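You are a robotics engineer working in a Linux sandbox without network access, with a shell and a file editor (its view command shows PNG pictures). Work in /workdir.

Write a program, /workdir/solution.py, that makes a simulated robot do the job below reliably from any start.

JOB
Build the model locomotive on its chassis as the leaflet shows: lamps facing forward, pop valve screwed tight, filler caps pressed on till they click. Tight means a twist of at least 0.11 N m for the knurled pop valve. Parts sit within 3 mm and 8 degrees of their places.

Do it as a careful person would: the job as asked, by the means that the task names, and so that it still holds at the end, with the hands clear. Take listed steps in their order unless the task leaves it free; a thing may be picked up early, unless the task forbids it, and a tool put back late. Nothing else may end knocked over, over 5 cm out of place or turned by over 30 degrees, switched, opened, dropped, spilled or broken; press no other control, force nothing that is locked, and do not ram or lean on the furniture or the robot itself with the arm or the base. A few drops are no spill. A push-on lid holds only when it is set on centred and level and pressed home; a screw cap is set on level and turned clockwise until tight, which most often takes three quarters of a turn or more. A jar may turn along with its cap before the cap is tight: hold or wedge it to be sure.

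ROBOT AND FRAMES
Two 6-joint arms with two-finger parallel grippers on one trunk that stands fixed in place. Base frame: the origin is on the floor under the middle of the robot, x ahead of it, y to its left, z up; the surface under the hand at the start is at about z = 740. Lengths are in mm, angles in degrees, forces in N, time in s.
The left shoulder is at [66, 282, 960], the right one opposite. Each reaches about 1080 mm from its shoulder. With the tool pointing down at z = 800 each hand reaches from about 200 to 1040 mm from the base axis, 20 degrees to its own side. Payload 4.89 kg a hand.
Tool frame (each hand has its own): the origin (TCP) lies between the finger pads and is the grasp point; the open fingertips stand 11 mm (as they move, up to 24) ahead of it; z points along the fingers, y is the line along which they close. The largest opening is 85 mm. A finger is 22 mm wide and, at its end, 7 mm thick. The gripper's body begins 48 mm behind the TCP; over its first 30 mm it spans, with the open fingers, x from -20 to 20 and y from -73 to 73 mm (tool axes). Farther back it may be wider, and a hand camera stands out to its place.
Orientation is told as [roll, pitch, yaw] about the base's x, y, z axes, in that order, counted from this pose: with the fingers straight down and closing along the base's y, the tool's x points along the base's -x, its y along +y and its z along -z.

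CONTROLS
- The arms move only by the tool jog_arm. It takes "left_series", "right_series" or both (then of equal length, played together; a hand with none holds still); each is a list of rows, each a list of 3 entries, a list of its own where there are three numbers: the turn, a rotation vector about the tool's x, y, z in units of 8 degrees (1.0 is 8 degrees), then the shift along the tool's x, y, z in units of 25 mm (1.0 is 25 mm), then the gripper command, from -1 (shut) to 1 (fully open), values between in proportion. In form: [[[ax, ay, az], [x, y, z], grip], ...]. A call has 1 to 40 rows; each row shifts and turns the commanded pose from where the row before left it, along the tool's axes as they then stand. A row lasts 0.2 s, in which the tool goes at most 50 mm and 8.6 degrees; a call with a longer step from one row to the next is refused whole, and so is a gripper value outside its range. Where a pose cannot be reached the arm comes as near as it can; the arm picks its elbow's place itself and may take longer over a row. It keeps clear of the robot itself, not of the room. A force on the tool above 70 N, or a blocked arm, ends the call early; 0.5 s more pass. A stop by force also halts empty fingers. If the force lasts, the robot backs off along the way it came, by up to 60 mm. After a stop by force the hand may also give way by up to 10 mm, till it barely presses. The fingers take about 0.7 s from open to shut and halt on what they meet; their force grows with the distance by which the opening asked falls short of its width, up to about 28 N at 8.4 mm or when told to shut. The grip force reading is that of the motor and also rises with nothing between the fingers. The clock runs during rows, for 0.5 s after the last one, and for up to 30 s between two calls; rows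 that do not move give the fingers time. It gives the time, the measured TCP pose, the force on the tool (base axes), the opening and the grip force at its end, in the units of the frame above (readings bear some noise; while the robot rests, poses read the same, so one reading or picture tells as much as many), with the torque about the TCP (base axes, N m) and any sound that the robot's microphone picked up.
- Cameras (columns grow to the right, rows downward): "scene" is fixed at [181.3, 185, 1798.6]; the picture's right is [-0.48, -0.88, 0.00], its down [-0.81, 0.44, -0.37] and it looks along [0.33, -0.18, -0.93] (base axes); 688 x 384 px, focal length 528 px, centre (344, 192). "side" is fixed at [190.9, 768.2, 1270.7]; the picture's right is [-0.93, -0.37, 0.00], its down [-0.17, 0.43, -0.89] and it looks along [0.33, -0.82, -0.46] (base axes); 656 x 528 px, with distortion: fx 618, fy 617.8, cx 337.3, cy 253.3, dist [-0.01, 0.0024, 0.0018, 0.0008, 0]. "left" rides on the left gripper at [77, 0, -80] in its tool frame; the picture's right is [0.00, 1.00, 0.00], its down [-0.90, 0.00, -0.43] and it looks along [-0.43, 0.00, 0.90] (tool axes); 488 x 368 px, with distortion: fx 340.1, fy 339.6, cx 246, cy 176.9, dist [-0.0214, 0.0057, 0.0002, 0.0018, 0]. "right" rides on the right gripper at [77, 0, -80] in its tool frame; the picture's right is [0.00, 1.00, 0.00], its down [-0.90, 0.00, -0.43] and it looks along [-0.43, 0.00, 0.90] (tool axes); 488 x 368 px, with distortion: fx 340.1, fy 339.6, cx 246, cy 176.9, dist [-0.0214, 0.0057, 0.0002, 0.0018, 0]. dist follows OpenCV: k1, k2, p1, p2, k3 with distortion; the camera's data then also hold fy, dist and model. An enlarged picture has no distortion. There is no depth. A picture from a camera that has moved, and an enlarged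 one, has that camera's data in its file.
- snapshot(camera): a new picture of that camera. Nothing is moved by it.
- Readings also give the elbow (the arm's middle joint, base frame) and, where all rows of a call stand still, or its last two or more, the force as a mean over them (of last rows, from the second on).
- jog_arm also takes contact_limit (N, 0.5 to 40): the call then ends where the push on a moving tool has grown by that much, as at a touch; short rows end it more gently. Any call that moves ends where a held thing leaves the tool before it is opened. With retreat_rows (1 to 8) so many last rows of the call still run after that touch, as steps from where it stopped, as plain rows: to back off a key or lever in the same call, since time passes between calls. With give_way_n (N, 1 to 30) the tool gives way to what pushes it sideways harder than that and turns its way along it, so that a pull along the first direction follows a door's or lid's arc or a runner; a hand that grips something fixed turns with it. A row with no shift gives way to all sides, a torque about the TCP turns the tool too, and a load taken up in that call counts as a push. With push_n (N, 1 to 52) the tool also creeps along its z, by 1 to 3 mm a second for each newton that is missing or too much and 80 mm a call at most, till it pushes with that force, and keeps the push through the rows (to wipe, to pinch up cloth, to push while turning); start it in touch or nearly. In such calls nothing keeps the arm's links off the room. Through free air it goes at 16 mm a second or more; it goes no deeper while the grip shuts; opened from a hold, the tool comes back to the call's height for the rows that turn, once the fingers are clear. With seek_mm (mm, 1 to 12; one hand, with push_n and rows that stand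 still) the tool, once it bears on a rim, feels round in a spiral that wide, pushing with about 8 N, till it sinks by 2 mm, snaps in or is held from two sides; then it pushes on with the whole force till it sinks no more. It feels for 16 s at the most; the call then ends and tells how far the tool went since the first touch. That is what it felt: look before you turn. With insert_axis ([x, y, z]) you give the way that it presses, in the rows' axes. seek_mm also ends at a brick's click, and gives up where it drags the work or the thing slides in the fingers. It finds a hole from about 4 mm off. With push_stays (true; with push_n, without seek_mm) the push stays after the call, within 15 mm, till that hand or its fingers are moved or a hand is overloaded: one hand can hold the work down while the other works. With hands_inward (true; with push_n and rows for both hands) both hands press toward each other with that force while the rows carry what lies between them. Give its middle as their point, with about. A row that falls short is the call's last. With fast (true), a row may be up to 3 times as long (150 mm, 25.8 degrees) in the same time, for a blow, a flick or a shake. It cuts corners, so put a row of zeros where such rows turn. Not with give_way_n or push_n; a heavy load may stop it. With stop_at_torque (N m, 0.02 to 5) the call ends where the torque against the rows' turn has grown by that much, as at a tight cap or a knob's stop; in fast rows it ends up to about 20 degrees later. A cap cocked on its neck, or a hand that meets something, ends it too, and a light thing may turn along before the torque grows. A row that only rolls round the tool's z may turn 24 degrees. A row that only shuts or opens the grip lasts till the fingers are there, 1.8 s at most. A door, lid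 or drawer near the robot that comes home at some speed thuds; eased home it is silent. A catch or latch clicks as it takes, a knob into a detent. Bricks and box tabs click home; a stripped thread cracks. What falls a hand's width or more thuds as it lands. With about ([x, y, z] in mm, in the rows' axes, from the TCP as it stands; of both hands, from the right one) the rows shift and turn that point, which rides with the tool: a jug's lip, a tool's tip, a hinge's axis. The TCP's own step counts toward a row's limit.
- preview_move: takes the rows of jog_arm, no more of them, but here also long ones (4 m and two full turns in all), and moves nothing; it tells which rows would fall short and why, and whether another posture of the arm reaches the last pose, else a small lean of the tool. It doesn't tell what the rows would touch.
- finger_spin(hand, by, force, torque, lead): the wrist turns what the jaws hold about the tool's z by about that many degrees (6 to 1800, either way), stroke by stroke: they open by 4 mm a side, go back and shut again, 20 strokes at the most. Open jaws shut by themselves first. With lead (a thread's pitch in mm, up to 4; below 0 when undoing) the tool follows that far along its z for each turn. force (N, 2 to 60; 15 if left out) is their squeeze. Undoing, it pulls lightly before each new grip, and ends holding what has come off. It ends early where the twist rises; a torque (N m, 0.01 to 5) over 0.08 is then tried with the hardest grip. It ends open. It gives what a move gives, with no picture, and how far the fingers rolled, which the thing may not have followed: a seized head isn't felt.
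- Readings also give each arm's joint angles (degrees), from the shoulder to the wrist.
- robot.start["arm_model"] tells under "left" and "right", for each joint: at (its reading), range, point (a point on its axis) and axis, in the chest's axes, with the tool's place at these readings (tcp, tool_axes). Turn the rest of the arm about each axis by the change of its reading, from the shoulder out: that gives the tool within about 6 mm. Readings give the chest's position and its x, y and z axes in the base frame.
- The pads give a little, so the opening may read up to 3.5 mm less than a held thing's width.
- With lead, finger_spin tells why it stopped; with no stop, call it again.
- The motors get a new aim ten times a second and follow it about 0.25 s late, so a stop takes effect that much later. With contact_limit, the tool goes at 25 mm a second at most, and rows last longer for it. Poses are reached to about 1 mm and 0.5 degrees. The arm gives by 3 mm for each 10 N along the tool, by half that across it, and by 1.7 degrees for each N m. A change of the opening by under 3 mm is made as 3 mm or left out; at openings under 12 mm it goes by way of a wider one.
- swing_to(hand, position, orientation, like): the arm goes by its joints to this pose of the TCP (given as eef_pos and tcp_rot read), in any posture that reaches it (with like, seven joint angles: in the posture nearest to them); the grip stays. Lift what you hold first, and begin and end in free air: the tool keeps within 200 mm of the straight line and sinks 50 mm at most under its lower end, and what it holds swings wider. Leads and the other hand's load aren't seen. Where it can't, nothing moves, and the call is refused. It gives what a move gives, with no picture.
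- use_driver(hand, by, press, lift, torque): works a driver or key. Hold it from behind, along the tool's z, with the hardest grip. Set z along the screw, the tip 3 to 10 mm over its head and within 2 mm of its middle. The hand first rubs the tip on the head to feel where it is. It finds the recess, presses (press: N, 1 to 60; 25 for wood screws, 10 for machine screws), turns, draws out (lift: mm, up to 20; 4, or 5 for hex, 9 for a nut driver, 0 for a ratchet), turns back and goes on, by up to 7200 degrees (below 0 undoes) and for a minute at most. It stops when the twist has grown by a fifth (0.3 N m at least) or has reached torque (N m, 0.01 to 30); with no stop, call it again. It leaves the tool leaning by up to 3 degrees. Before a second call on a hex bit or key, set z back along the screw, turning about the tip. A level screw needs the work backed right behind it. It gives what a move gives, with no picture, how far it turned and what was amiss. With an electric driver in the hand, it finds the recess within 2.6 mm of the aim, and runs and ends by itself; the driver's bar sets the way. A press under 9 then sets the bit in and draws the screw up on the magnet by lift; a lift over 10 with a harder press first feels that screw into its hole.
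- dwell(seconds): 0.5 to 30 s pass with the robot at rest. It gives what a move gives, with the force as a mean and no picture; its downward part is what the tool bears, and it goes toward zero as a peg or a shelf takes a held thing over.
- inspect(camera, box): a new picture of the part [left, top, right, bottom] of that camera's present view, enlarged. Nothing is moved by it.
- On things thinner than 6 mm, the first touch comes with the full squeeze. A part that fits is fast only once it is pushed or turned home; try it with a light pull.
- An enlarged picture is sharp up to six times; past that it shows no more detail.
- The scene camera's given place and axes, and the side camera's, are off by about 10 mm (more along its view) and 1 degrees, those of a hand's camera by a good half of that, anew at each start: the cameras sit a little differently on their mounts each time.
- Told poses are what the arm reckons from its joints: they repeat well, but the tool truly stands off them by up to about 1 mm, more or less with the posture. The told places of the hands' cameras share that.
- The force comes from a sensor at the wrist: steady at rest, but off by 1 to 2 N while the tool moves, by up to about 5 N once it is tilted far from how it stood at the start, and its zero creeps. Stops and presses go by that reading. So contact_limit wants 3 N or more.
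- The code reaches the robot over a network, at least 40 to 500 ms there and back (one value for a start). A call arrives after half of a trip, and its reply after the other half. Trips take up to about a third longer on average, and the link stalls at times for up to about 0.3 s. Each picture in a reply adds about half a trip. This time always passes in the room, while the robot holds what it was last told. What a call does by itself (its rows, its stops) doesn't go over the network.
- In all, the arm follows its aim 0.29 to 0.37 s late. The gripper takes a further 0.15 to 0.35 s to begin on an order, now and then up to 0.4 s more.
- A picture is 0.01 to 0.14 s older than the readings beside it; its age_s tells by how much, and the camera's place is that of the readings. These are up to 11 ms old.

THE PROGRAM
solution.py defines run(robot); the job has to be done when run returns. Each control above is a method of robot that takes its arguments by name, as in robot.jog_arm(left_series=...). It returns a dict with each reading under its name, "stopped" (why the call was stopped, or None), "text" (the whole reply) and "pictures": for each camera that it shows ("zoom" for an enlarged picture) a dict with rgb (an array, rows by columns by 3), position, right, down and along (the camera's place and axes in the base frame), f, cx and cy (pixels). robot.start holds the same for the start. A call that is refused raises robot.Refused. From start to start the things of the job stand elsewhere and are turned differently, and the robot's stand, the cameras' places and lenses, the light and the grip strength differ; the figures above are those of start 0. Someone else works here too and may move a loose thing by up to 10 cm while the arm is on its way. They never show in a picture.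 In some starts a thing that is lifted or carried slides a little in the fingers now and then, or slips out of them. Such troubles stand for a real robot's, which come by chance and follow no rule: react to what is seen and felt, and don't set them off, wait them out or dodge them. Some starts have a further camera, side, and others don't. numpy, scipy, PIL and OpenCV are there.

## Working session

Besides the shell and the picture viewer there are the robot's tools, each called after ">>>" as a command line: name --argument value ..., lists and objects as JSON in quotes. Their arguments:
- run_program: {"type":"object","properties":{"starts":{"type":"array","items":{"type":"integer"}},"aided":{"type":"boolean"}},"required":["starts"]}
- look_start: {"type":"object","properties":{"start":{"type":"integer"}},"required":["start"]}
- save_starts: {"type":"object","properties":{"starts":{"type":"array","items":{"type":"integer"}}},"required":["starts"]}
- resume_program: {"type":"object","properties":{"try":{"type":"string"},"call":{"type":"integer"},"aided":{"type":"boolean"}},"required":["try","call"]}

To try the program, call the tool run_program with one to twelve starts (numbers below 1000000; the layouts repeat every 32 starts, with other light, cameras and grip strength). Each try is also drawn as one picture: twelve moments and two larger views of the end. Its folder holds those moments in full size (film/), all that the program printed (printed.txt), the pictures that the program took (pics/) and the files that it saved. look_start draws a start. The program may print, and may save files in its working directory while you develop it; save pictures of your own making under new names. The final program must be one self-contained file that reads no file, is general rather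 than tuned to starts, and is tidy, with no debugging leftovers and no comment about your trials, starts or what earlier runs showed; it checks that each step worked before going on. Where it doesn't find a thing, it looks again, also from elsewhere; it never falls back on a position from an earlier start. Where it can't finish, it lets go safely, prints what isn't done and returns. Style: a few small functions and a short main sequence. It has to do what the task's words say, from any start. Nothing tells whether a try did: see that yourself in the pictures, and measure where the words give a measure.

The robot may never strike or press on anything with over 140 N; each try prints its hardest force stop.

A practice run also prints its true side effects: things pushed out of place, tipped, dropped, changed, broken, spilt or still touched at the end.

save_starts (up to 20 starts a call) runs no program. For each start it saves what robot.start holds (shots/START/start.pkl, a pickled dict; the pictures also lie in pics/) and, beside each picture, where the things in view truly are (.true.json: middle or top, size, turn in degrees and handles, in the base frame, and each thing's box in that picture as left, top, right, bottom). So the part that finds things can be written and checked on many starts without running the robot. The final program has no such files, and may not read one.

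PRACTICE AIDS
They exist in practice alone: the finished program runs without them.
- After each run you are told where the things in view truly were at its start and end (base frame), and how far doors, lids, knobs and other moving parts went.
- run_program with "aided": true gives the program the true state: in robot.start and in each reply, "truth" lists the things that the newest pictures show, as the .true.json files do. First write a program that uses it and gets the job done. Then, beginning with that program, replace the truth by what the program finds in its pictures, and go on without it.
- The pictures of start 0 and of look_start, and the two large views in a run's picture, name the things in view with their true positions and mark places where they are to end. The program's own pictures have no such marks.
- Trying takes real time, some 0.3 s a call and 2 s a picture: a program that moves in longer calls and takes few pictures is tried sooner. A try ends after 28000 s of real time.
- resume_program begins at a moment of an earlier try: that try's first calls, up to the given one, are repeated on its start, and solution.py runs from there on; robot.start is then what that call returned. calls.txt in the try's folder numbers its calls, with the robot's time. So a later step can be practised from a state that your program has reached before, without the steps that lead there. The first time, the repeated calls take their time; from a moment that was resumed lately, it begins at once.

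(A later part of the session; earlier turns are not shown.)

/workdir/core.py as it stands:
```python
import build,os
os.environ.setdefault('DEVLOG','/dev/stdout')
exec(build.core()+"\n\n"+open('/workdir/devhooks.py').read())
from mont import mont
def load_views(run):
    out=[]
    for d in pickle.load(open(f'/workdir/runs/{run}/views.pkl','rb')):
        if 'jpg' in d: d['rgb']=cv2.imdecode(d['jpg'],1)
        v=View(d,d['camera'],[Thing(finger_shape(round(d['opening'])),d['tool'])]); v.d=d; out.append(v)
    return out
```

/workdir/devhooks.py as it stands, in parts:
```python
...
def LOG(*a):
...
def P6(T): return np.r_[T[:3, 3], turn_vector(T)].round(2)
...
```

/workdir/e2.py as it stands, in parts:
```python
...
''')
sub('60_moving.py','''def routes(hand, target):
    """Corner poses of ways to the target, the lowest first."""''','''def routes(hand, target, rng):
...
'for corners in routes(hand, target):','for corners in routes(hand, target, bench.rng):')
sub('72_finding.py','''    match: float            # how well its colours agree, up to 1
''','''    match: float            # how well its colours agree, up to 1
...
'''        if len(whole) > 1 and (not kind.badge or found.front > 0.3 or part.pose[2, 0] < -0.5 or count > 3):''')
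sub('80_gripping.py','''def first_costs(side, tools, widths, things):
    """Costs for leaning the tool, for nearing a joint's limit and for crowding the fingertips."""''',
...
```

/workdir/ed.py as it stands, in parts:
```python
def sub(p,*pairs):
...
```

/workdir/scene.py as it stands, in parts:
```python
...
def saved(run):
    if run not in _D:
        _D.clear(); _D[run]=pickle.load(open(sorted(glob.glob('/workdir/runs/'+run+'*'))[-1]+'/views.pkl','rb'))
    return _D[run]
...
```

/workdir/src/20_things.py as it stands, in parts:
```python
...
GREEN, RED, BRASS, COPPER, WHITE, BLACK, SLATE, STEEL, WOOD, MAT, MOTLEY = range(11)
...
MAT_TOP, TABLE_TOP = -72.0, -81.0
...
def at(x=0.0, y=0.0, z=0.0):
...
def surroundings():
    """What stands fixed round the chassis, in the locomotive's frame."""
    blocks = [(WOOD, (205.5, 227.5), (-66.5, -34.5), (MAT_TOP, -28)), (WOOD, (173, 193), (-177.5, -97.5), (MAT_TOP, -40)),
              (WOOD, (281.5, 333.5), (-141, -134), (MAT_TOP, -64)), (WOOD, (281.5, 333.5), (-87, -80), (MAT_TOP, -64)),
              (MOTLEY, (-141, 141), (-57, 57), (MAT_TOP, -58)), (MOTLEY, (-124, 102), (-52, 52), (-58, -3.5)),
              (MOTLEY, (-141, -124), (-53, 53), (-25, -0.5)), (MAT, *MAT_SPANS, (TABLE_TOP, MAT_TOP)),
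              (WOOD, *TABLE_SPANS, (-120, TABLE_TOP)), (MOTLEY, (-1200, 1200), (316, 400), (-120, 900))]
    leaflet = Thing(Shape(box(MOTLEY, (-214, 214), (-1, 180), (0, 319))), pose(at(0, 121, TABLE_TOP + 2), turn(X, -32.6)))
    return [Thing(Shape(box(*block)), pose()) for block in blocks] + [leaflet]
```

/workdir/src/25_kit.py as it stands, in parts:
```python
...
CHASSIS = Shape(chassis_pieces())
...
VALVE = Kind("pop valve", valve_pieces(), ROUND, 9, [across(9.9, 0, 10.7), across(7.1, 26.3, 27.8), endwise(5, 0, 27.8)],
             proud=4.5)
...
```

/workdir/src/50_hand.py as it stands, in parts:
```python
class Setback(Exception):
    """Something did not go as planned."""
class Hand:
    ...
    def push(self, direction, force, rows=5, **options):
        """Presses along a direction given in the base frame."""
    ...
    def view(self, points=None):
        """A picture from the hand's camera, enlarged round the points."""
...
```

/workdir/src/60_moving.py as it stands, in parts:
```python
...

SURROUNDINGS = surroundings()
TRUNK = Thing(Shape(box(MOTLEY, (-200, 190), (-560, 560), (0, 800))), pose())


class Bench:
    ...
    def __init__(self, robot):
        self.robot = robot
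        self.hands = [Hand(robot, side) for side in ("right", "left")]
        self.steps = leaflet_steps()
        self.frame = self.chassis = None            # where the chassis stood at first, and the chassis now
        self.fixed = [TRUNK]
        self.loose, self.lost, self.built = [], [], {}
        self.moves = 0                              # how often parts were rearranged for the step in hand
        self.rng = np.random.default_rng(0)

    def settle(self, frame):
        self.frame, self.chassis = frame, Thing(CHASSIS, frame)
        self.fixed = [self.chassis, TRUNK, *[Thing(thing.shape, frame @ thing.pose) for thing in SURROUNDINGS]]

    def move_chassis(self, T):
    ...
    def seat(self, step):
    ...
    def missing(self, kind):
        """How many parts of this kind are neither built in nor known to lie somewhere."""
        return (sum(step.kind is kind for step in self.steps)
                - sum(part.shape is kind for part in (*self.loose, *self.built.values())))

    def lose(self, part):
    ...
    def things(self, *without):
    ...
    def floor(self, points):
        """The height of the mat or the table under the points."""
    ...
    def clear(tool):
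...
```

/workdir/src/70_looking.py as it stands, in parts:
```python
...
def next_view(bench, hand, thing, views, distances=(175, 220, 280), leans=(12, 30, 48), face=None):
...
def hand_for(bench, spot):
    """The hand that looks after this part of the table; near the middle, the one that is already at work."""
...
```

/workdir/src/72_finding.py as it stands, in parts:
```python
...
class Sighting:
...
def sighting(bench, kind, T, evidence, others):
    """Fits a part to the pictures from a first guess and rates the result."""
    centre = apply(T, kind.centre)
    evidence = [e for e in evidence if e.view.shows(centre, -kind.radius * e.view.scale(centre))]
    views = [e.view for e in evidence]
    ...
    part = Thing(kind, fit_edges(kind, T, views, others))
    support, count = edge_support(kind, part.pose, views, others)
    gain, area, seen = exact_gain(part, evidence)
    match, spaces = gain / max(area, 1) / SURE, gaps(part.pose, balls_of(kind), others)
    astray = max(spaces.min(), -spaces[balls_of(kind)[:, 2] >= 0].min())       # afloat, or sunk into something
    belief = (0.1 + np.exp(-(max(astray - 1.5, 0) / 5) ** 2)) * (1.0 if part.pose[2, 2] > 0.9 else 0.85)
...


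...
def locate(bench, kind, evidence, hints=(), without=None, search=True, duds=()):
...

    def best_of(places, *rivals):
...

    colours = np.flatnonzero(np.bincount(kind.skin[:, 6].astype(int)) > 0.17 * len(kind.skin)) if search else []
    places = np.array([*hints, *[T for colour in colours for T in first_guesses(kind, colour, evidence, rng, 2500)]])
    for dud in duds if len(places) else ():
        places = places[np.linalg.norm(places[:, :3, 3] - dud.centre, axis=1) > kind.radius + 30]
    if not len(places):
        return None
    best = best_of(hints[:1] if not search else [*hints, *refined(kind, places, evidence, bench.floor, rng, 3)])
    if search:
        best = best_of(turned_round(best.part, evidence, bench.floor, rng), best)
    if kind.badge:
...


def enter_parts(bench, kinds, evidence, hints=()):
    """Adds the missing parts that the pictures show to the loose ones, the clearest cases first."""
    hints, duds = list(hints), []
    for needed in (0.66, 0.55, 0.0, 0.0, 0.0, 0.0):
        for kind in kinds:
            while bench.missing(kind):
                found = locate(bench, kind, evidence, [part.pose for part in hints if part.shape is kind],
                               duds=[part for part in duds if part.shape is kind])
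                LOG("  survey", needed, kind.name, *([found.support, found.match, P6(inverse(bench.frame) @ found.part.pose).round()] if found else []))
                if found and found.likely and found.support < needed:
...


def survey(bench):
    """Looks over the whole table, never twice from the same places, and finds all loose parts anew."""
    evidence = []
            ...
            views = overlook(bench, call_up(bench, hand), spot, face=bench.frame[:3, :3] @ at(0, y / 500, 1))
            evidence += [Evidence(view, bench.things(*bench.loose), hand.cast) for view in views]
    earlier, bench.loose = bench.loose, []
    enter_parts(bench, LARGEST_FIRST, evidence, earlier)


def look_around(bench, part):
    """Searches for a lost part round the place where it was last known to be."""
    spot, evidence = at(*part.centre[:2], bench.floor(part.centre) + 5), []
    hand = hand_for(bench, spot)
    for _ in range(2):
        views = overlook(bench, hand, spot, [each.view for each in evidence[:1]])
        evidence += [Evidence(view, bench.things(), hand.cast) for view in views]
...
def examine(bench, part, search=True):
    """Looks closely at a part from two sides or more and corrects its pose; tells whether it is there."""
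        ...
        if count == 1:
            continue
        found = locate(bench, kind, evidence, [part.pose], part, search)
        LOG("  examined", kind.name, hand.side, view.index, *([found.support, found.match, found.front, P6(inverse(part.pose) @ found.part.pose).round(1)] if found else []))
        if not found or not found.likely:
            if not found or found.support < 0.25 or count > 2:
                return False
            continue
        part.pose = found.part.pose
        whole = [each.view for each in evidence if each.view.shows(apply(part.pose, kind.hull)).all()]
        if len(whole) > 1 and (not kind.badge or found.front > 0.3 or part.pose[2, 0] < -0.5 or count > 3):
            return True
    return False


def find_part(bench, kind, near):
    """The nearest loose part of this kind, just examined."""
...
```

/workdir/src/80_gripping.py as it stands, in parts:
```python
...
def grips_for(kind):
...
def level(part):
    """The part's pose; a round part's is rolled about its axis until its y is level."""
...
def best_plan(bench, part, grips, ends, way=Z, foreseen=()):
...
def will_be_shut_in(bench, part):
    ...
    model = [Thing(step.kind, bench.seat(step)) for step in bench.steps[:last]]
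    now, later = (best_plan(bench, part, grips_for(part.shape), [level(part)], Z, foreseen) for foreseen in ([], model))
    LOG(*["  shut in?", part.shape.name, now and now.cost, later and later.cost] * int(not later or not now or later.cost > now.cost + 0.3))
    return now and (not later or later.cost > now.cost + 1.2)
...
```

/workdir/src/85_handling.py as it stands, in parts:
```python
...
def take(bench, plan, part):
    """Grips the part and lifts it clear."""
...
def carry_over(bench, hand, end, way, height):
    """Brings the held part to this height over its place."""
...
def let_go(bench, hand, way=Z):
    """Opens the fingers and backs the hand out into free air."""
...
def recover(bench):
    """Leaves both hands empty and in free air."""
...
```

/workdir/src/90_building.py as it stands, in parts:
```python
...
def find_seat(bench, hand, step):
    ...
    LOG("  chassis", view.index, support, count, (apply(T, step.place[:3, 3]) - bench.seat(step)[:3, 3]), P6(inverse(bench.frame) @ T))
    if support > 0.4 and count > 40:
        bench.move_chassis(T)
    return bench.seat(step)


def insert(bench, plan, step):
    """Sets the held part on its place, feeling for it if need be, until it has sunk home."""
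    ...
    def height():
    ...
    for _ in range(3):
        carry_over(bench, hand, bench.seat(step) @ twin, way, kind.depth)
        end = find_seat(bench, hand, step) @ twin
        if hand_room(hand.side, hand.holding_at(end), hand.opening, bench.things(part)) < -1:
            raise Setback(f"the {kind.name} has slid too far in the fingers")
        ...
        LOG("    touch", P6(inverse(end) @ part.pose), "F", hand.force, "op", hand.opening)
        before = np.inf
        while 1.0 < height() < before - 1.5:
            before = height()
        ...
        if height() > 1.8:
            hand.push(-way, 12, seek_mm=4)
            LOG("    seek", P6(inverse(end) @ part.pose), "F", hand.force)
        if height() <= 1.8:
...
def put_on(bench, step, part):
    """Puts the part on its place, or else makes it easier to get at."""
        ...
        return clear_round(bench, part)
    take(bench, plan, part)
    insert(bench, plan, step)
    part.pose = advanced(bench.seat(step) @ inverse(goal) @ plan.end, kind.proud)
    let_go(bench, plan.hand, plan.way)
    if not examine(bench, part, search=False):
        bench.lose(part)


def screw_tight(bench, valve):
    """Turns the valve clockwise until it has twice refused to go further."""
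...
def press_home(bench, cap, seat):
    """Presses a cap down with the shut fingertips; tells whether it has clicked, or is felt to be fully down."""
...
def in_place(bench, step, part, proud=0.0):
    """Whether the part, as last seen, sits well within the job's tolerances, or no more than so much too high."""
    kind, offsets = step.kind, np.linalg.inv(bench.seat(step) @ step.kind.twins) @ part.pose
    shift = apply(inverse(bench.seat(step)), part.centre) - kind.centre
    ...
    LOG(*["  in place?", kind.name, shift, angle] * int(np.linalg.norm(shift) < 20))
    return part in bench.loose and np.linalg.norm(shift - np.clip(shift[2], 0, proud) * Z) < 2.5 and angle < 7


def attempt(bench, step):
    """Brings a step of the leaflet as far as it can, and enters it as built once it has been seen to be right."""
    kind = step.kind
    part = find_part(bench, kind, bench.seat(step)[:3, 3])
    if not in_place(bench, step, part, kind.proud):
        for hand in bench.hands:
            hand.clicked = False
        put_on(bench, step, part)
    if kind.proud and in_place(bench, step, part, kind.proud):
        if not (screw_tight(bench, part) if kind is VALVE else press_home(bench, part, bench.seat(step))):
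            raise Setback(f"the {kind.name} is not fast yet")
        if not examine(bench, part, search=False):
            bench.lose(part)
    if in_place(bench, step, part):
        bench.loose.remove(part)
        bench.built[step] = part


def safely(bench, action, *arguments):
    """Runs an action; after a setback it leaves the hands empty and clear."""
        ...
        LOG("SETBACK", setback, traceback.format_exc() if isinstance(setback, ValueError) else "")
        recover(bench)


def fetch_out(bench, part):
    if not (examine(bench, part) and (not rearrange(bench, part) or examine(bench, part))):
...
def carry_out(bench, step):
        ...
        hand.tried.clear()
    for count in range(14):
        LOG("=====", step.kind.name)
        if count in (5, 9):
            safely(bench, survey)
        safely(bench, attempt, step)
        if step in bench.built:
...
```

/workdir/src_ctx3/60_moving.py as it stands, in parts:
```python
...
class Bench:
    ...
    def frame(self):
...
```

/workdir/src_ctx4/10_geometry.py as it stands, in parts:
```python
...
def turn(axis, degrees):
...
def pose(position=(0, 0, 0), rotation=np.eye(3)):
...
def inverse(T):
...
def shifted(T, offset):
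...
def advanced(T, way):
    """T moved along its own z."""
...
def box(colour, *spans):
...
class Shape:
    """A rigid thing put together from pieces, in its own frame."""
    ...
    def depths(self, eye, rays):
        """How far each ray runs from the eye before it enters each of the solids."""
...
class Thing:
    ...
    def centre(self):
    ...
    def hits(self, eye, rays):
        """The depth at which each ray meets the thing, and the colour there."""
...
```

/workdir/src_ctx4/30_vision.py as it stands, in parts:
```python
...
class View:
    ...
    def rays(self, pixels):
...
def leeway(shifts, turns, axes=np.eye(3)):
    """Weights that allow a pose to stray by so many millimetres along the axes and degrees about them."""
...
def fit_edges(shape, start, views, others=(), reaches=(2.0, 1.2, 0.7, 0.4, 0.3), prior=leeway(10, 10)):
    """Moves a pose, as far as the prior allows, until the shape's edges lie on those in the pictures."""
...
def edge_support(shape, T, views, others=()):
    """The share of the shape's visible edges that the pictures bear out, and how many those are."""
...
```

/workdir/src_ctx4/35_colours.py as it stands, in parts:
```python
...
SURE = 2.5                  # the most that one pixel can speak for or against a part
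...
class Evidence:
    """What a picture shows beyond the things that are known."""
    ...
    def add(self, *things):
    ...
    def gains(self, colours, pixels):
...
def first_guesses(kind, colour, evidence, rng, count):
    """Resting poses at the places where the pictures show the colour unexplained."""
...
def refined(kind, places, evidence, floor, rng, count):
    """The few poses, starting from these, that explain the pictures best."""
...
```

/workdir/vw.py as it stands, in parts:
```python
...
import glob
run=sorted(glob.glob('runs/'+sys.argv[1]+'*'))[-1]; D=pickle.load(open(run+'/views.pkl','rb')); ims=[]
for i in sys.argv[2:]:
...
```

```bash
cd /workdir && cp -r src src_ctx7 && cat ed.py devhooks.py && cat > e1.py <<'E'
from ed import sub
sub('20_things.py', '''    leaflet = Thing(Shape(box(MOTLEY, (-214, 214), (-1, 180), (0, 319))), pose(at(0, 121, TABLE_TOP + 2), turn(X, -32.6)))
    return [Thing(Shape(box(*block)), pose()) for block in blocks] + [leaflet]
''', '''    return [Thing(Shape(box(*block)), pose()) for block in blocks]
''')
sub('60_moving.py', '''SURROUNDINGS = surroundings()
''', '''SURROUNDINGS = surroundings()
LEAFLET, LEAFLET_RANGE = (Shape(box(MOTLEY, (-half, half), (-1, 180), (0, 319))) for half in (216, 340))
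LEAFLET_FOOT = pose(at(0, 121, TABLE_TOP + 2), turn(X, -32.6))
''', '''        self.fixed = [TRUNK]
        self.loose, self.lost, self.built = [], [], {}
        self.moves = 0                              # how often parts were rearranged for the step in hand
''', '''        self.fixed, self.leaflet = [TRUNK], None
        self.loose, self.lost, self.built = [], [], {}
        self.duds = []                              # supposed parts that a close look did not bear out
        self.moves = 0                              # how often parts were rearranged for the step in hand
        self.begun = None                           # the last step to whose place a part was brought
        self.jostled = False                        # whether the chassis may have been pushed since it was seen
''', '''        self.frame, self.chassis = frame, Thing(CHASSIS, frame)
        self.fixed = [self.chassis, TRUNK, *[Thing(thing.shape, frame @ thing.pose) for thing in SURROUNDINGS]]
''', '''        self.frame, self.chassis, self.leaflet = frame, Thing(CHASSIS, frame), Thing(LEAFLET_RANGE, frame @ LEAFLET_FOOT)
        self.fixed = [self.chassis, TRUNK, self.leaflet, *[Thing(thing.shape, frame) for thing in SURROUNDINGS]]
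''', '''        return (sum(step.kind is kind for step in self.steps)
                - sum(part.shape is kind for part in (*self.loose, *self.built.values())))
''', '''        known = sum(part.shape is kind for part in (*self.loose, *self.built.values()))
        return max(sum(step.kind is kind for step in self.steps) - known, 0)
''')
sub('72_finding.py', '''    colours = np.flatnonzero(np.bincount(kind.skin[:, 6].astype(int)) > 0.17 * len(kind.skin)) if search else []
    places = np.array([*hints, *[T for colour in colours for T in first_guesses(kind, colour, evidence, rng, 2500)]])
    for dud in duds if len(places) else ():
        places = places[np.linalg.norm(places[:, :3, 3] - dud.centre, axis=1) > kind.radius + 30]
    if not len(places):
        return None
    best = best_of(hints[:1] if not search else [*hints, *refined(kind, places, evidence, bench.floor, rng, 3)])
''', '''    def hopeful(places):
        places = np.reshape(places, (-1, 4, 4))
        for dud in duds:
            places = places[np.linalg.norm(places[:, :3, 3] - dud.centre, axis=1) > kind.radius + 30]
        return places

    colours = np.flatnonzero(np.bincount(kind.skin[:, 6].astype(int)) > 0.17 * len(kind.skin)) if search else []
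    places = hopeful([*hints, *[T for colour in colours for T in first_guesses(kind, colour, evidence, rng, 2500)]])
    if not len(places):
        return None
    best = best_of([*hopeful(hints), *refined(kind, places, evidence, bench.floor, rng, 3)] if search else hints[:1])
''', '''    hints, duds = list(hints), []
    for needed in (0.66, 0.55, 0.0, 0.0, 0.0, 0.0):
''', '''    hints, duds = list(hints), list(bench.duds)
    for needed in (0.66, 0.55, 0, 0, 0, 0, 0):
''', '''                               duds=[part for part in duds if part.shape is kind])
''', '''                               duds=[part for part in duds if part.shape is kind and not needed])
''', '''def survey(bench):
''', '''def place_leaflet(bench, evidence):
    """The leaflet stands where it best covers what does not look like the table's top."""
    def cover(T):
        total = 0.0
        for e in evidence:
            pixels = np.flatnonzero(e.expected == WOOD)[::23]
            covered = Thing(LEAFLET, T).hits(e.view.eye, e.rays[pixels])[0] < e.depths[pixels]
            total += np.sum(e.gains(MOTLEY, pixels[covered]) - SURE / 2)
        return total

    T = bench.frame @ LEAFLET_FOOT
    for axis, most, step in ((0, 200, 10), (1, 48, 4), (0, 10, 2)):
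        T = max((shifted(T, way * bench.frame[:3, axis]) for way in range(-most, most + 1, step)), key=cover)
    LOG("  leaflet", P6(inverse(bench.frame) @ T))
    bench.leaflet.shape, bench.leaflet.pose = LEAFLET, T
    for e in evidence:
        e.add(bench.leaflet)


def survey(bench):
''', '''            evidence += [Evidence(view, bench.things(*bench.loose), hand.cast) for view in views]
''', '''            evidence += [Evidence(view, bench.things(bench.leaflet, *bench.loose), hand.cast) for view in views]
    place_leaflet(bench, evidence)
''', '''    spot, evidence = at(*part.centre[:2], bench.floor(part.centre) + 5), []
    hand = hand_for(bench, spot)
    for _ in range(2):
''', '''    if not bench.missing(part.shape):
        return
    spot, evidence = at(*part.centre[:2], bench.floor(part.centre) + 5), []
    hand = hand_for(bench, spot)
    for _ in range(2):
''', '''                return False
            continue
''', '''                break
            continue
''', '''            return True
    return False
''', '''            return True
    bench.duds += [part] * search
    return False
''')
sub('80_gripping.py', '''    now, later = (best_plan(bench, part, grips_for(part.shape), [level(part)], Z, foreseen) for foreseen in ([], model))
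''', '''    ends = level(part) @ part.shape.twins
    now, later = (best_plan(bench, part, grips_for(part.shape), ends, Z, foreseen) for foreseen in ([], model))
''')
sub('90_building.py', '''    if support > 0.4 and count > 40:
        bench.move_chassis(T)
    return bench.seat(step)
''', '''    if support > 0.4 and count > 25:
        bench.move_chassis(T)
    return bench.seat(step)


def look_at_chassis(bench):
    """Measures anew where the chassis stands."""
    hand, chassis, views = hand_for(bench, bench.chassis.centre), bench.chassis, []
    for _ in range(2):
        views.append(next_view(bench, hand, chassis, views, (280, 340), (12, 30)))
    others, reaches, prior = bench.things(chassis), (8, 6, 4, 2.5, 1.5, 1, 0.6, 0.4), leeway([10, 10, 0.01], [0.01, 0.01, 3])
    fits = [fit_edges(CHASSIS, chassis.pose, views, others, reaches[first:], prior) for first in (0, 2, 4)]
    supports = [edge_support(CHASSIS, T, views, others)[0] for T in fits]
    LOG("  chassis anew", views[0].index, np.round(supports, 2), P6(inverse(chassis.pose) @ fits[np.argmax(supports)]), P6(inverse(bench.frame) @ fits[np.argmax(supports)]))
    if max(supports) > 0.35:
        bench.move_chassis(fits[np.argmax(supports)])
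    bench.jostled = False
''', '''        carry_over(bench, hand, bench.seat(step) @ twin, way, kind.depth)
''', '''        carry_over(bench, hand, bench.seat(step) @ twin, way, kind.depth)
        bench.begun, bench.jostled = step, bench.jostled or way[2] < 0.5
''', '''        before = np.inf
''', '''        if height() > kind.depth + 5:
            raise Setback(f"something is in the way of the {kind.name}")
        before = np.inf
''', '''            hand.push(-way, 12, seek_mm=4)
''', '''            bench.jostled = True
            hand.push(-way, 12, seek_mm=4)
''', '''    let_go(bench, plan.hand, plan.way)
    if not examine(bench, part, search=False):
        bench.lose(part)
''', '''    let_go(bench, plan.hand, plan.way)
''', '''    """Whether the part, as last seen, sits well within the job's tolerances, or no more than so much too high."""
''', '''    """Whether the part, as last seen, has sunk on to its pegs, or stands no more than so much too high on them."""
''', '''    return part in bench.loose and np.linalg.norm(shift - np.clip(shift[2], 0, proud) * Z) < 2.5 and angle < 7


def attempt(bench, step):
    """Brings a step of the leaflet as far as it can, and enters it as built once it has been seen to be right."""
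    kind = step.kind
    part = find_part(bench, kind, bench.seat(step)[:3, 3])
    if not in_place(bench, step, part, kind.proud):
        for hand in bench.hands:
            hand.clicked = False
        put_on(bench, step, part)
    if kind.proud and in_place(bench, step, part, kind.proud):
        if not (screw_tight(bench, part) if kind is VALVE else press_home(bench, part, bench.seat(step))):
            raise Setback(f"the {kind.name} is not fast yet")
        if not examine(bench, part, search=False):
            bench.lose(part)
    if in_place(bench, step, part):
        bench.loose.remove(part)
        bench.built[step] = part
''', '''    return np.linalg.norm(shift[:2]) < 3.5 and -3.5 < shift[2] < 2.3 + proud and angle < 7.5


def part_on_seat(bench, step):
    """The part that is seen to sit on the step's place, or None."""
    supposed = Thing(step.kind, advanced(bench.seat(step), step.kind.proud))
    near = [part for part in bench.loose if part.shape is step.kind and np.linalg.norm(part.centre - supposed.centre) < 15]
    part = near[0] if near else supposed
    if not examine(bench, part, search=False) or not in_place(bench, step, part, step.kind.proud):
        return None
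    bench.loose += [part] * (not near)
    return part


def attempt(bench, step):
    """Takes a step of the leaflet one stage on, and enters it as built once it has been seen to be right."""
    kind = step.kind
    if bench.jostled:
        look_at_chassis(bench)
    part = bench.begun is step and part_on_seat(bench, step) or find_part(bench, kind, bench.seat(step)[:3, 3])
    if not in_place(bench, step, part, kind.proud):
        return put_on(bench, step, part)
    if kind.proud and not (screw_tight(bench, part) if kind is VALVE else press_home(bench, part, bench.seat(step))):
        raise Setback(f"the {kind.name} is not fast yet")
    if not kind.proud or examine(bench, part, search=False) and in_place(bench, step, part):
        bench.loose.remove(part)
        bench.built[step] = part
    return None
''', '''    take(bench, plan, part)
    insert(bench, plan, step)
''', '''    take(bench, plan, part)
    for hand in bench.hands:
        hand.clicked = False
    insert(bench, plan, step)
''', '''        recover(bench)


def fetch_out''', '''        bench.jostled = True
        recover(bench)


def fetch_out''', '''    for count in range(14):
        LOG("=====", step.kind.name)
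        if count in (5, 9):
            safely(bench, survey)
''', '''    for count in range(20):
        LOG("=====", step.kind.name)
        if count in (8, 14):
            bench.duds.clear()
            safely(bench, survey)
''')
E
python3 e1.py && cat t23.py
```

```text
def sub(p,*pairs):
    p='/workdir/src/'+p; s=open(p).read()
    for a,b in zip(pairs[::2],pairs[1::2]):
        assert s.count(a)==1,(p,a,s.count(a)); s=s.replace(a,b)
    open(p,'w').write(s)
import builtins, time, pickle, os, traceback
_LOG = None; _T0 = time.time(); _NOW = [0.0, 0]; SAVED = []
np.set_printoptions(precision=2, suppress=True, linewidth=200)
def LOG(*a):
    global _LOG
    if not a: return
    if _LOG is None: _LOG = open(os.environ.get("DEVLOG", "log.txt"), "w")
    a = [round(float(x), 2) if isinstance(x, (float, np.floating)) else x for x in a]
    builtins.print("[%4.0f %4.0f #%d]" % (time.time() - _T0, _NOW[0], _NOW[1]), *a, file=_LOG, flush=True)
def P6(T): return np.r_[T[:3, 3], turn_vector(T)].round(2)
class Spy:
    """passes calls on, counts them and logs stops and sounds"""
    def __init__(s, robot): s._r = robot; s.start = robot.start; s.Refused = robot.Refused; s.last = robot.start
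    def __getattr__(s, name):
        f = getattr(s._r, name)
        def call(**k):
            r = f(**k); _NOW[1] += 1; s.last = r
            if 'time_s' in r: _NOW[0] = r['time_s']
            extra = {n: v for n, v in r.items() if not n.startswith(('left', 'right', 'chest')) and n not in ('text', 'pictures', 'time_s', 'truth', 'stops so far') and v}
            if extra or name == 'finger_spin' or 'seek_mm' in k or 'out of reach' in r['text'] or 'fall short' in r['text']:
                LOG('   <', name, {n: v for n, v in k.items() if 'series' not in n}, extra, '|', ' / '.join(l for l in r['text'].splitlines() if not l.startswith(('left_', 'right_', 'chest', 'time_s', 'left joints', 'right joints')))[:330])
            return r
        return call
_view = Hand.view_of
def _saved_view(self, *a):
    v = _view(self, *a); v.index = len(SAVED); v.call = _NOW[1]
    SAVED.append(dict(call=_NOW[1], side=self.side, jpg=cv2.imencode('.png', v.rgb, [cv2.IMWRITE_PNG_COMPRESSION, 1])[1], f=v.f, cx=v.middle[0], cy=v.middle[1], camera=v.camera, tool=self.pose, opening=self.opening,
                      truth=self.robot.last.get('truth'), known=[(getattr(t.shape, 'name', ''), t.pose.copy()) for t in (BENCH[0].loose + list(BENCH[0].built.values()))], nloose=len(BENCH[0].loose),
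                      frame=BENCH[0].frame.copy(), chassis=BENCH[0].chassis.pose.copy(), cast=self.cast, held=self.load and self.load[0].shape.name, by=traceback.extract_stack()[-4:-1][::-1].__repr__().count('overlook') and 'overlook' or [f.name for f in traceback.extract_stack()[-5:-1]]))
    return v
Hand.view_of = _saved_view
BENCH = []
_init = Bench.__init__
def _binit(self, robot): _init(self, robot); BENCH[:] = [self]
Bench.__init__ = _binit
def dump(): pickle.dump(SAVED, open('views.pkl', 'wb'))
def overlay(view, things, scale=1, others=()):
    im = cv2.resize(view.rgb, None, fx=scale, fy=scale, interpolation=cv2.INTER_CUBIC)
    for t in things:
        e = visible_edges(t.shape, t.pose, view, [o for o in others if o is not t])
        for u in view.project(apply(t.pose, e[:, :3])): cv2.circle(im, tuple(np.round((u + .5) * scale - .5).astype(int)), 0 if scale < 2 else 1, (0, 255, 255), -1)
    return im
_run = run
def run(robot):
    try: _run(Spy(robot))
    except Exception: LOG(traceback.format_exc())
    dump()
"""survey on saved views vs truth: t23.py RUN..."""
import core,sys
from core import *
exec(open('scene.py').read())
if not os.environ.get('V'): core.LOG=lambda *a:None
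for run in sys.argv[1:]:
    n=int(run.split('start')[1]); D=saved(run); 
    if run<'015':
        V0=load_views(run); V=V0[6:22]+V0[28:]; F=V[-1].d['frame']; bench=Bench(Mock(n%16)); bench.settle(F)
        casts={s:Evidence(V0[0 if s=='right' else 22],bench.things()).cast for s in MIRROR}; E=[Evidence(v,bench.things(),casts[v.d['side']]) for v in V]
    else:
        idx=[i for i,d in enumerate(D) if d['by']=='overlook'][:32]; V=[view_at(run,i) for i in idx]; F=V[-1].d['frame']; bench=Bench(Mock(n%16)); bench.settle(F)
        E=[Evidence(v,bench.things(),v.d['cast']) for v in V]
    off=F[:3,3]-true_frame(n)[:3,3]; TT=true_things(n); t0=time.time()
    enter_parts(bench,LARGEST_FIRST,E); print(run,'time',round(time.time()-t0),'missing',[k.name for k in LARGEST_FIRST if bench.missing(k)])
    for th in bench.loose:
        k=th.shape; d=[np.linalg.norm(np.array(t['centre'])+off-th.centre) for t in TT]; i=np.argmin(d); t=TT[i]
        tilt=angle_between(th.pose[:3,2],Z); yaw=np.degrees(np.arctan2(th.pose[1,0],th.pose[0,0])); per=360/len(k.twins); dy=(yaw-t['yaw']+per/2)%per-per/2
        bad=(k is not VALVE and d[i]>3 and not(k is CAP and d[i]>25)) or (k not in(DOOR,BUFFER,VALVE) and d[i]<25 and abs(tilt-t['tilt'])>8) or (abs(dy)*(per>20)>8 and t['tilt']<45)
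        if bad: print('  %-15s d %5.1f %s tilt %3.0f/%3.0f dyaw %4.0f'%(k.name,d[i],'' if NAMES[t['name']] is k else t['name'],tilt,t['tilt'],dy*(per>20)),P6(inverse(F)@th.pose).round())
```

```bash
cd /workdir && export OMP_NUM_THREADS=1 OPENBLAS_NUM_THREADS=1; pkill -f sim.py; sed -i 's/E=\[Evidence(v,bench.things(),/E=[Evidence(v,bench.things(bench.leaflet),/g; s/^    off=F/    t0=time.time(); place_leaflet(bench,E); print("leaflet",P6(inverse(F)@bench.leaflet.pose),round(time.time()-t0,1))\n    off=F/' t23.py; (python3 t23.py 018_start4 018_start1 > o1.txt 2>&1 &); python3 t23.py 018_start3 018_start13 > o2.txt 2>&1; sleep 5; cat o1.txt o2.txt; cat mock.py
```

```text
leaflet [-80.  125.  -79.  -32.6   0.    0. ] 0.9
018_start4 time 51 missing []
leaflet [  4.  121.  -79.  -32.6  -0.   -0. ] 1.2
018_start1 time 70 missing []
  boiler          d 261.1  tilt   1/  0 dyaw    1 [-399.   -1.  -81.    1.   -1.  -69.]
  coal bunker     d 200.9 green boiler tilt   0/  0 dyaw   70 [-307.  -46.  -72.    0.   -0.   -0.]
  cab front       d 173.6  tilt   0/  0 dyaw  -45 [-222.  -46.  -71.    0.   -0.   -0.]
  side tank       d  91.7 green boiler tilt   0/  0 dyaw  -22 [-265. -167.  -72.    0.   -0.   88.]
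  side tank       d  37.6 cab front tilt   1/  0 dyaw   47 [-104. -181.  -72.    1.    1.   92.]
  gas tank        d 175.7 black smokebox tilt   0/  0 dyaw    0 [-36.  92. -72.   0.  -0.  32.]
  dome            d 133.3 cab roof tilt   3/ 14 dyaw   -0 [409.  37. -80.  -3.   3. 110.]
  cab roof        d 190.5 front buffer tilt  11/150 dyaw  -44 [ 366. -167.  -71.    8.    8.   45.]
  smokebox        d  27.0 white head lamp tilt   0/  0 dyaw -129 [  35. -174.  -72.    0.   -0.   88.]
  smokebox door   d  73.5 front buffer tilt  80/150 dyaw   -0 [232. -87. -48.  80.   7.   6.]
  chimney         d  39.7 cab roof tilt  90/ 14 dyaw    0 [318. 116. -68. -69. -69. -70.]
  buffer          d  77.0  tilt  78/150 dyaw    0 [ 108. -157.  -64.   17.  -76.   22.]
  buffer          d  69.9  tilt 108/150 dyaw   -0 [ 215. -193.  -65.  -20. -130.   91.]
  lamp            d  26.2 red gas tank tilt   2/  0 dyaw  -59 [173. -20. -72.  -2.  -0.  61.]
  lamp            d  26.2 red gas tank tilt   2/  0 dyaw  -59 [173. -20. -72.  -2.  -1.  62.]
leaflet [  4.  121.  -79.  -32.6   0.    0. ] 1.0
018_start3 time 82 missing []
  chimney         d   3.2  tilt   3/  0 dyaw    0 [ 393.   75.  -79.    1.    4. -106.]
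leaflet [  4.  121.  -79.  -32.6  -0.   -0. ] 1.3
018_start13 time 65 missing []
"""kinematic stand-in for the robot, for testing planners offline"""
class Mock:
    class Refused(Exception): pass
    def __init__(s,n):
        s.start=pickle.load(open(f'/workdir/shots/{n}/start.pkl','rb')); s.st={k:v for k,v in s.start.items() if k not in('pictures','arm_model')}; s.held={}; s.calls=0; s.rows=0
        s.T={h:pose(s.st[h+'_eef_pos'],Rotation.from_euler('xyz',s.st[h+'_tcp_rot'],degrees=True).as_matrix()@DOWN) for h in MIRROR}
    def preview_move(s,**k): return {'text':'every row is in reach'}
    def jog_arm(s,**k):
        s.calls+=1
        for h in MIRROR:
            for r,t,g in k.get(h+'_series',[]):
                assert np.linalg.norm(r)*8<=8.6 and np.linalg.norm(t)*25<=50,(r,t)
                s.T[h]=s.T[h]@pose(np.array(t)*25,Rotation.from_rotvec(np.array(r)*8,degrees=True).as_matrix()); s.st[h+'_opening']=max(85*(g+1)/2,s.held.get(h,0)); s.rows+=1
            s.st[h+'_eef_pos']=s.T[h][:3,3].tolist(); s.st[h+'_tcp_rot']=Rotation.from_matrix(s.T[h][:3,:3]@DOWN).as_euler('xyz',degrees=True).tolist()
        s.st['text']=''; s.st['stopped']=None
        return dict(s.st)
```

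```bash
cd /workdir && export OMP_NUM_THREADS=1 OPENBLAS_NUM_THREADS=1; sed -i "s#sorted(glob.glob('/workdir/runs/'+run+'\*'))\[-1\]#sorted(glob.glob('/workdir/runs/'+run+'*'))[0]#" scene.py; sed -i "s#sorted(glob.glob('runs/'+sys.argv\[1\]+'\*'))\[-1\]#sorted(glob.glob('runs/'+sys.argv[1]+'*'))[0]#" vw.py
cat > e1.py <<'E'
from ed import sub
sub('72_finding.py', '''    support, count = edge_support(kind, part.pose, views, others)
''', '''    support, count = edge_support(kind, part.pose, views, others)
    if any(other.shape is kind and np.linalg.norm(other.centre - part.centre) < kind.half.min() for other in others):
        support = 0.0                   # that is the other one of the pair
''')
E
python3 e1.py; (V=1 DEVLOG=/tmp/a.log python3 t23.py 018_start1 > o1.txt 2>&1 &); V=1 DEVLOG=/tmp/b.log python3 t23.py 018_start13 > o2.txt 2>&1; sleep 5; cat o1.txt o2.txt; cut -c1-130 /tmp/b.log | tail -22
```

```text
leaflet [  4.  121.  -79.  -32.6  -0.   -0. ] 1.1
018_start13 time 72 missing []
[  25    0 #0]   survey 0.66 cab roof 0.66 0.8 [ 366. -167.  -71.    8.    7.   45.]
[  28    0 #0]   survey 0.66 side tank 0.8 0.97 [-265. -167.  -72.    0.   -0.   88.]
[  32    0 #0]   survey 0.66 side tank 0.7 0.93 [-104. -181.  -72.    1.    1.   92.]
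[  39    0 #0]   survey 0.66 smokebox 0.19 0.6 [ 348. -163.  -55.   34.   71.  -31.]
[  42    0 #0]   survey 0.66 smokebox door 0.2 0.83 [ 350. -142.  -54.  -17.  -11.  128.]
[  45    0 #0]   survey 0.66 gas tank 0.79 0.63 [-36.  92. -72.   0.  -0.  32.]
[  47    0 #0]   survey 0.66 dome 0.67 0.93 [409.  37. -80.  -3.   3. 110.]
[  50    0 #0]   survey 0.66 chimney 0.24 0.46 [ 360. -192.  -71.   95.  -48.   95.]
[  52    0 #0]   survey 0.66 pop valve 0.81 0.93 [-56. -93. -62. -20. -86. -20.]
[  54    0 #0]   survey 0.66 buffer 0.31 0.55 [ 377. -149.  -63.    9.  -17.  -60.]
[  57    0 #0]   survey 0.66 lamp 0.59 0.36 [173. -20. -72.  -1.  -0.  61.]
[  60    0 #0]   survey 0.66 filler cap 0.8 0.94 [-183.  -62.  -71.   -1.   -2. -165.]
[  61    0 #0]   survey 0.66 filler cap 0.87 0.88 [-133.  -81.  -71.   -1.   -1. -165.]
[  64    0 #0]   survey 0.55 cab roof 0.66 0.8 [ 366. -167.  -71.    8.    8.   45.]
[  69    0 #0]   survey 0.55 smokebox 0.72 0.63 [  35. -174.  -72.    0.   -0.   88.]
[  70    0 #0]   survey 0.55 smokebox door 0.62 0.26 [232. -87. -48.  80.   7.   6.]
[  70    0 #0]   survey 0.55 chimney 0.63 0.66 [318. 116. -68. -69. -69. -70.]
[  72    0 #0]   survey 0.55 buffer 0.65 0.54 [ 108. -157.  -64.   17.  -76.   22.]
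[  73    0 #0]   survey 0.55 buffer 0.64 0.56 [ 215. -193.  -65.  -20. -130.   91.]
[  77    0 #0]   survey 0.55 lamp 0.59 0.36 [173. -20. -72.  -2.  -0.  61.]
[  79    0 #0]   survey 0.55 lamp 0.44 0.28 [ 151. -225.  -65.  -74.   71.   40.]
[  82    0 #0]   survey 0 lamp 0.68 0.29 [ 157. -204.  -70.   84.   58.  -86.]
```

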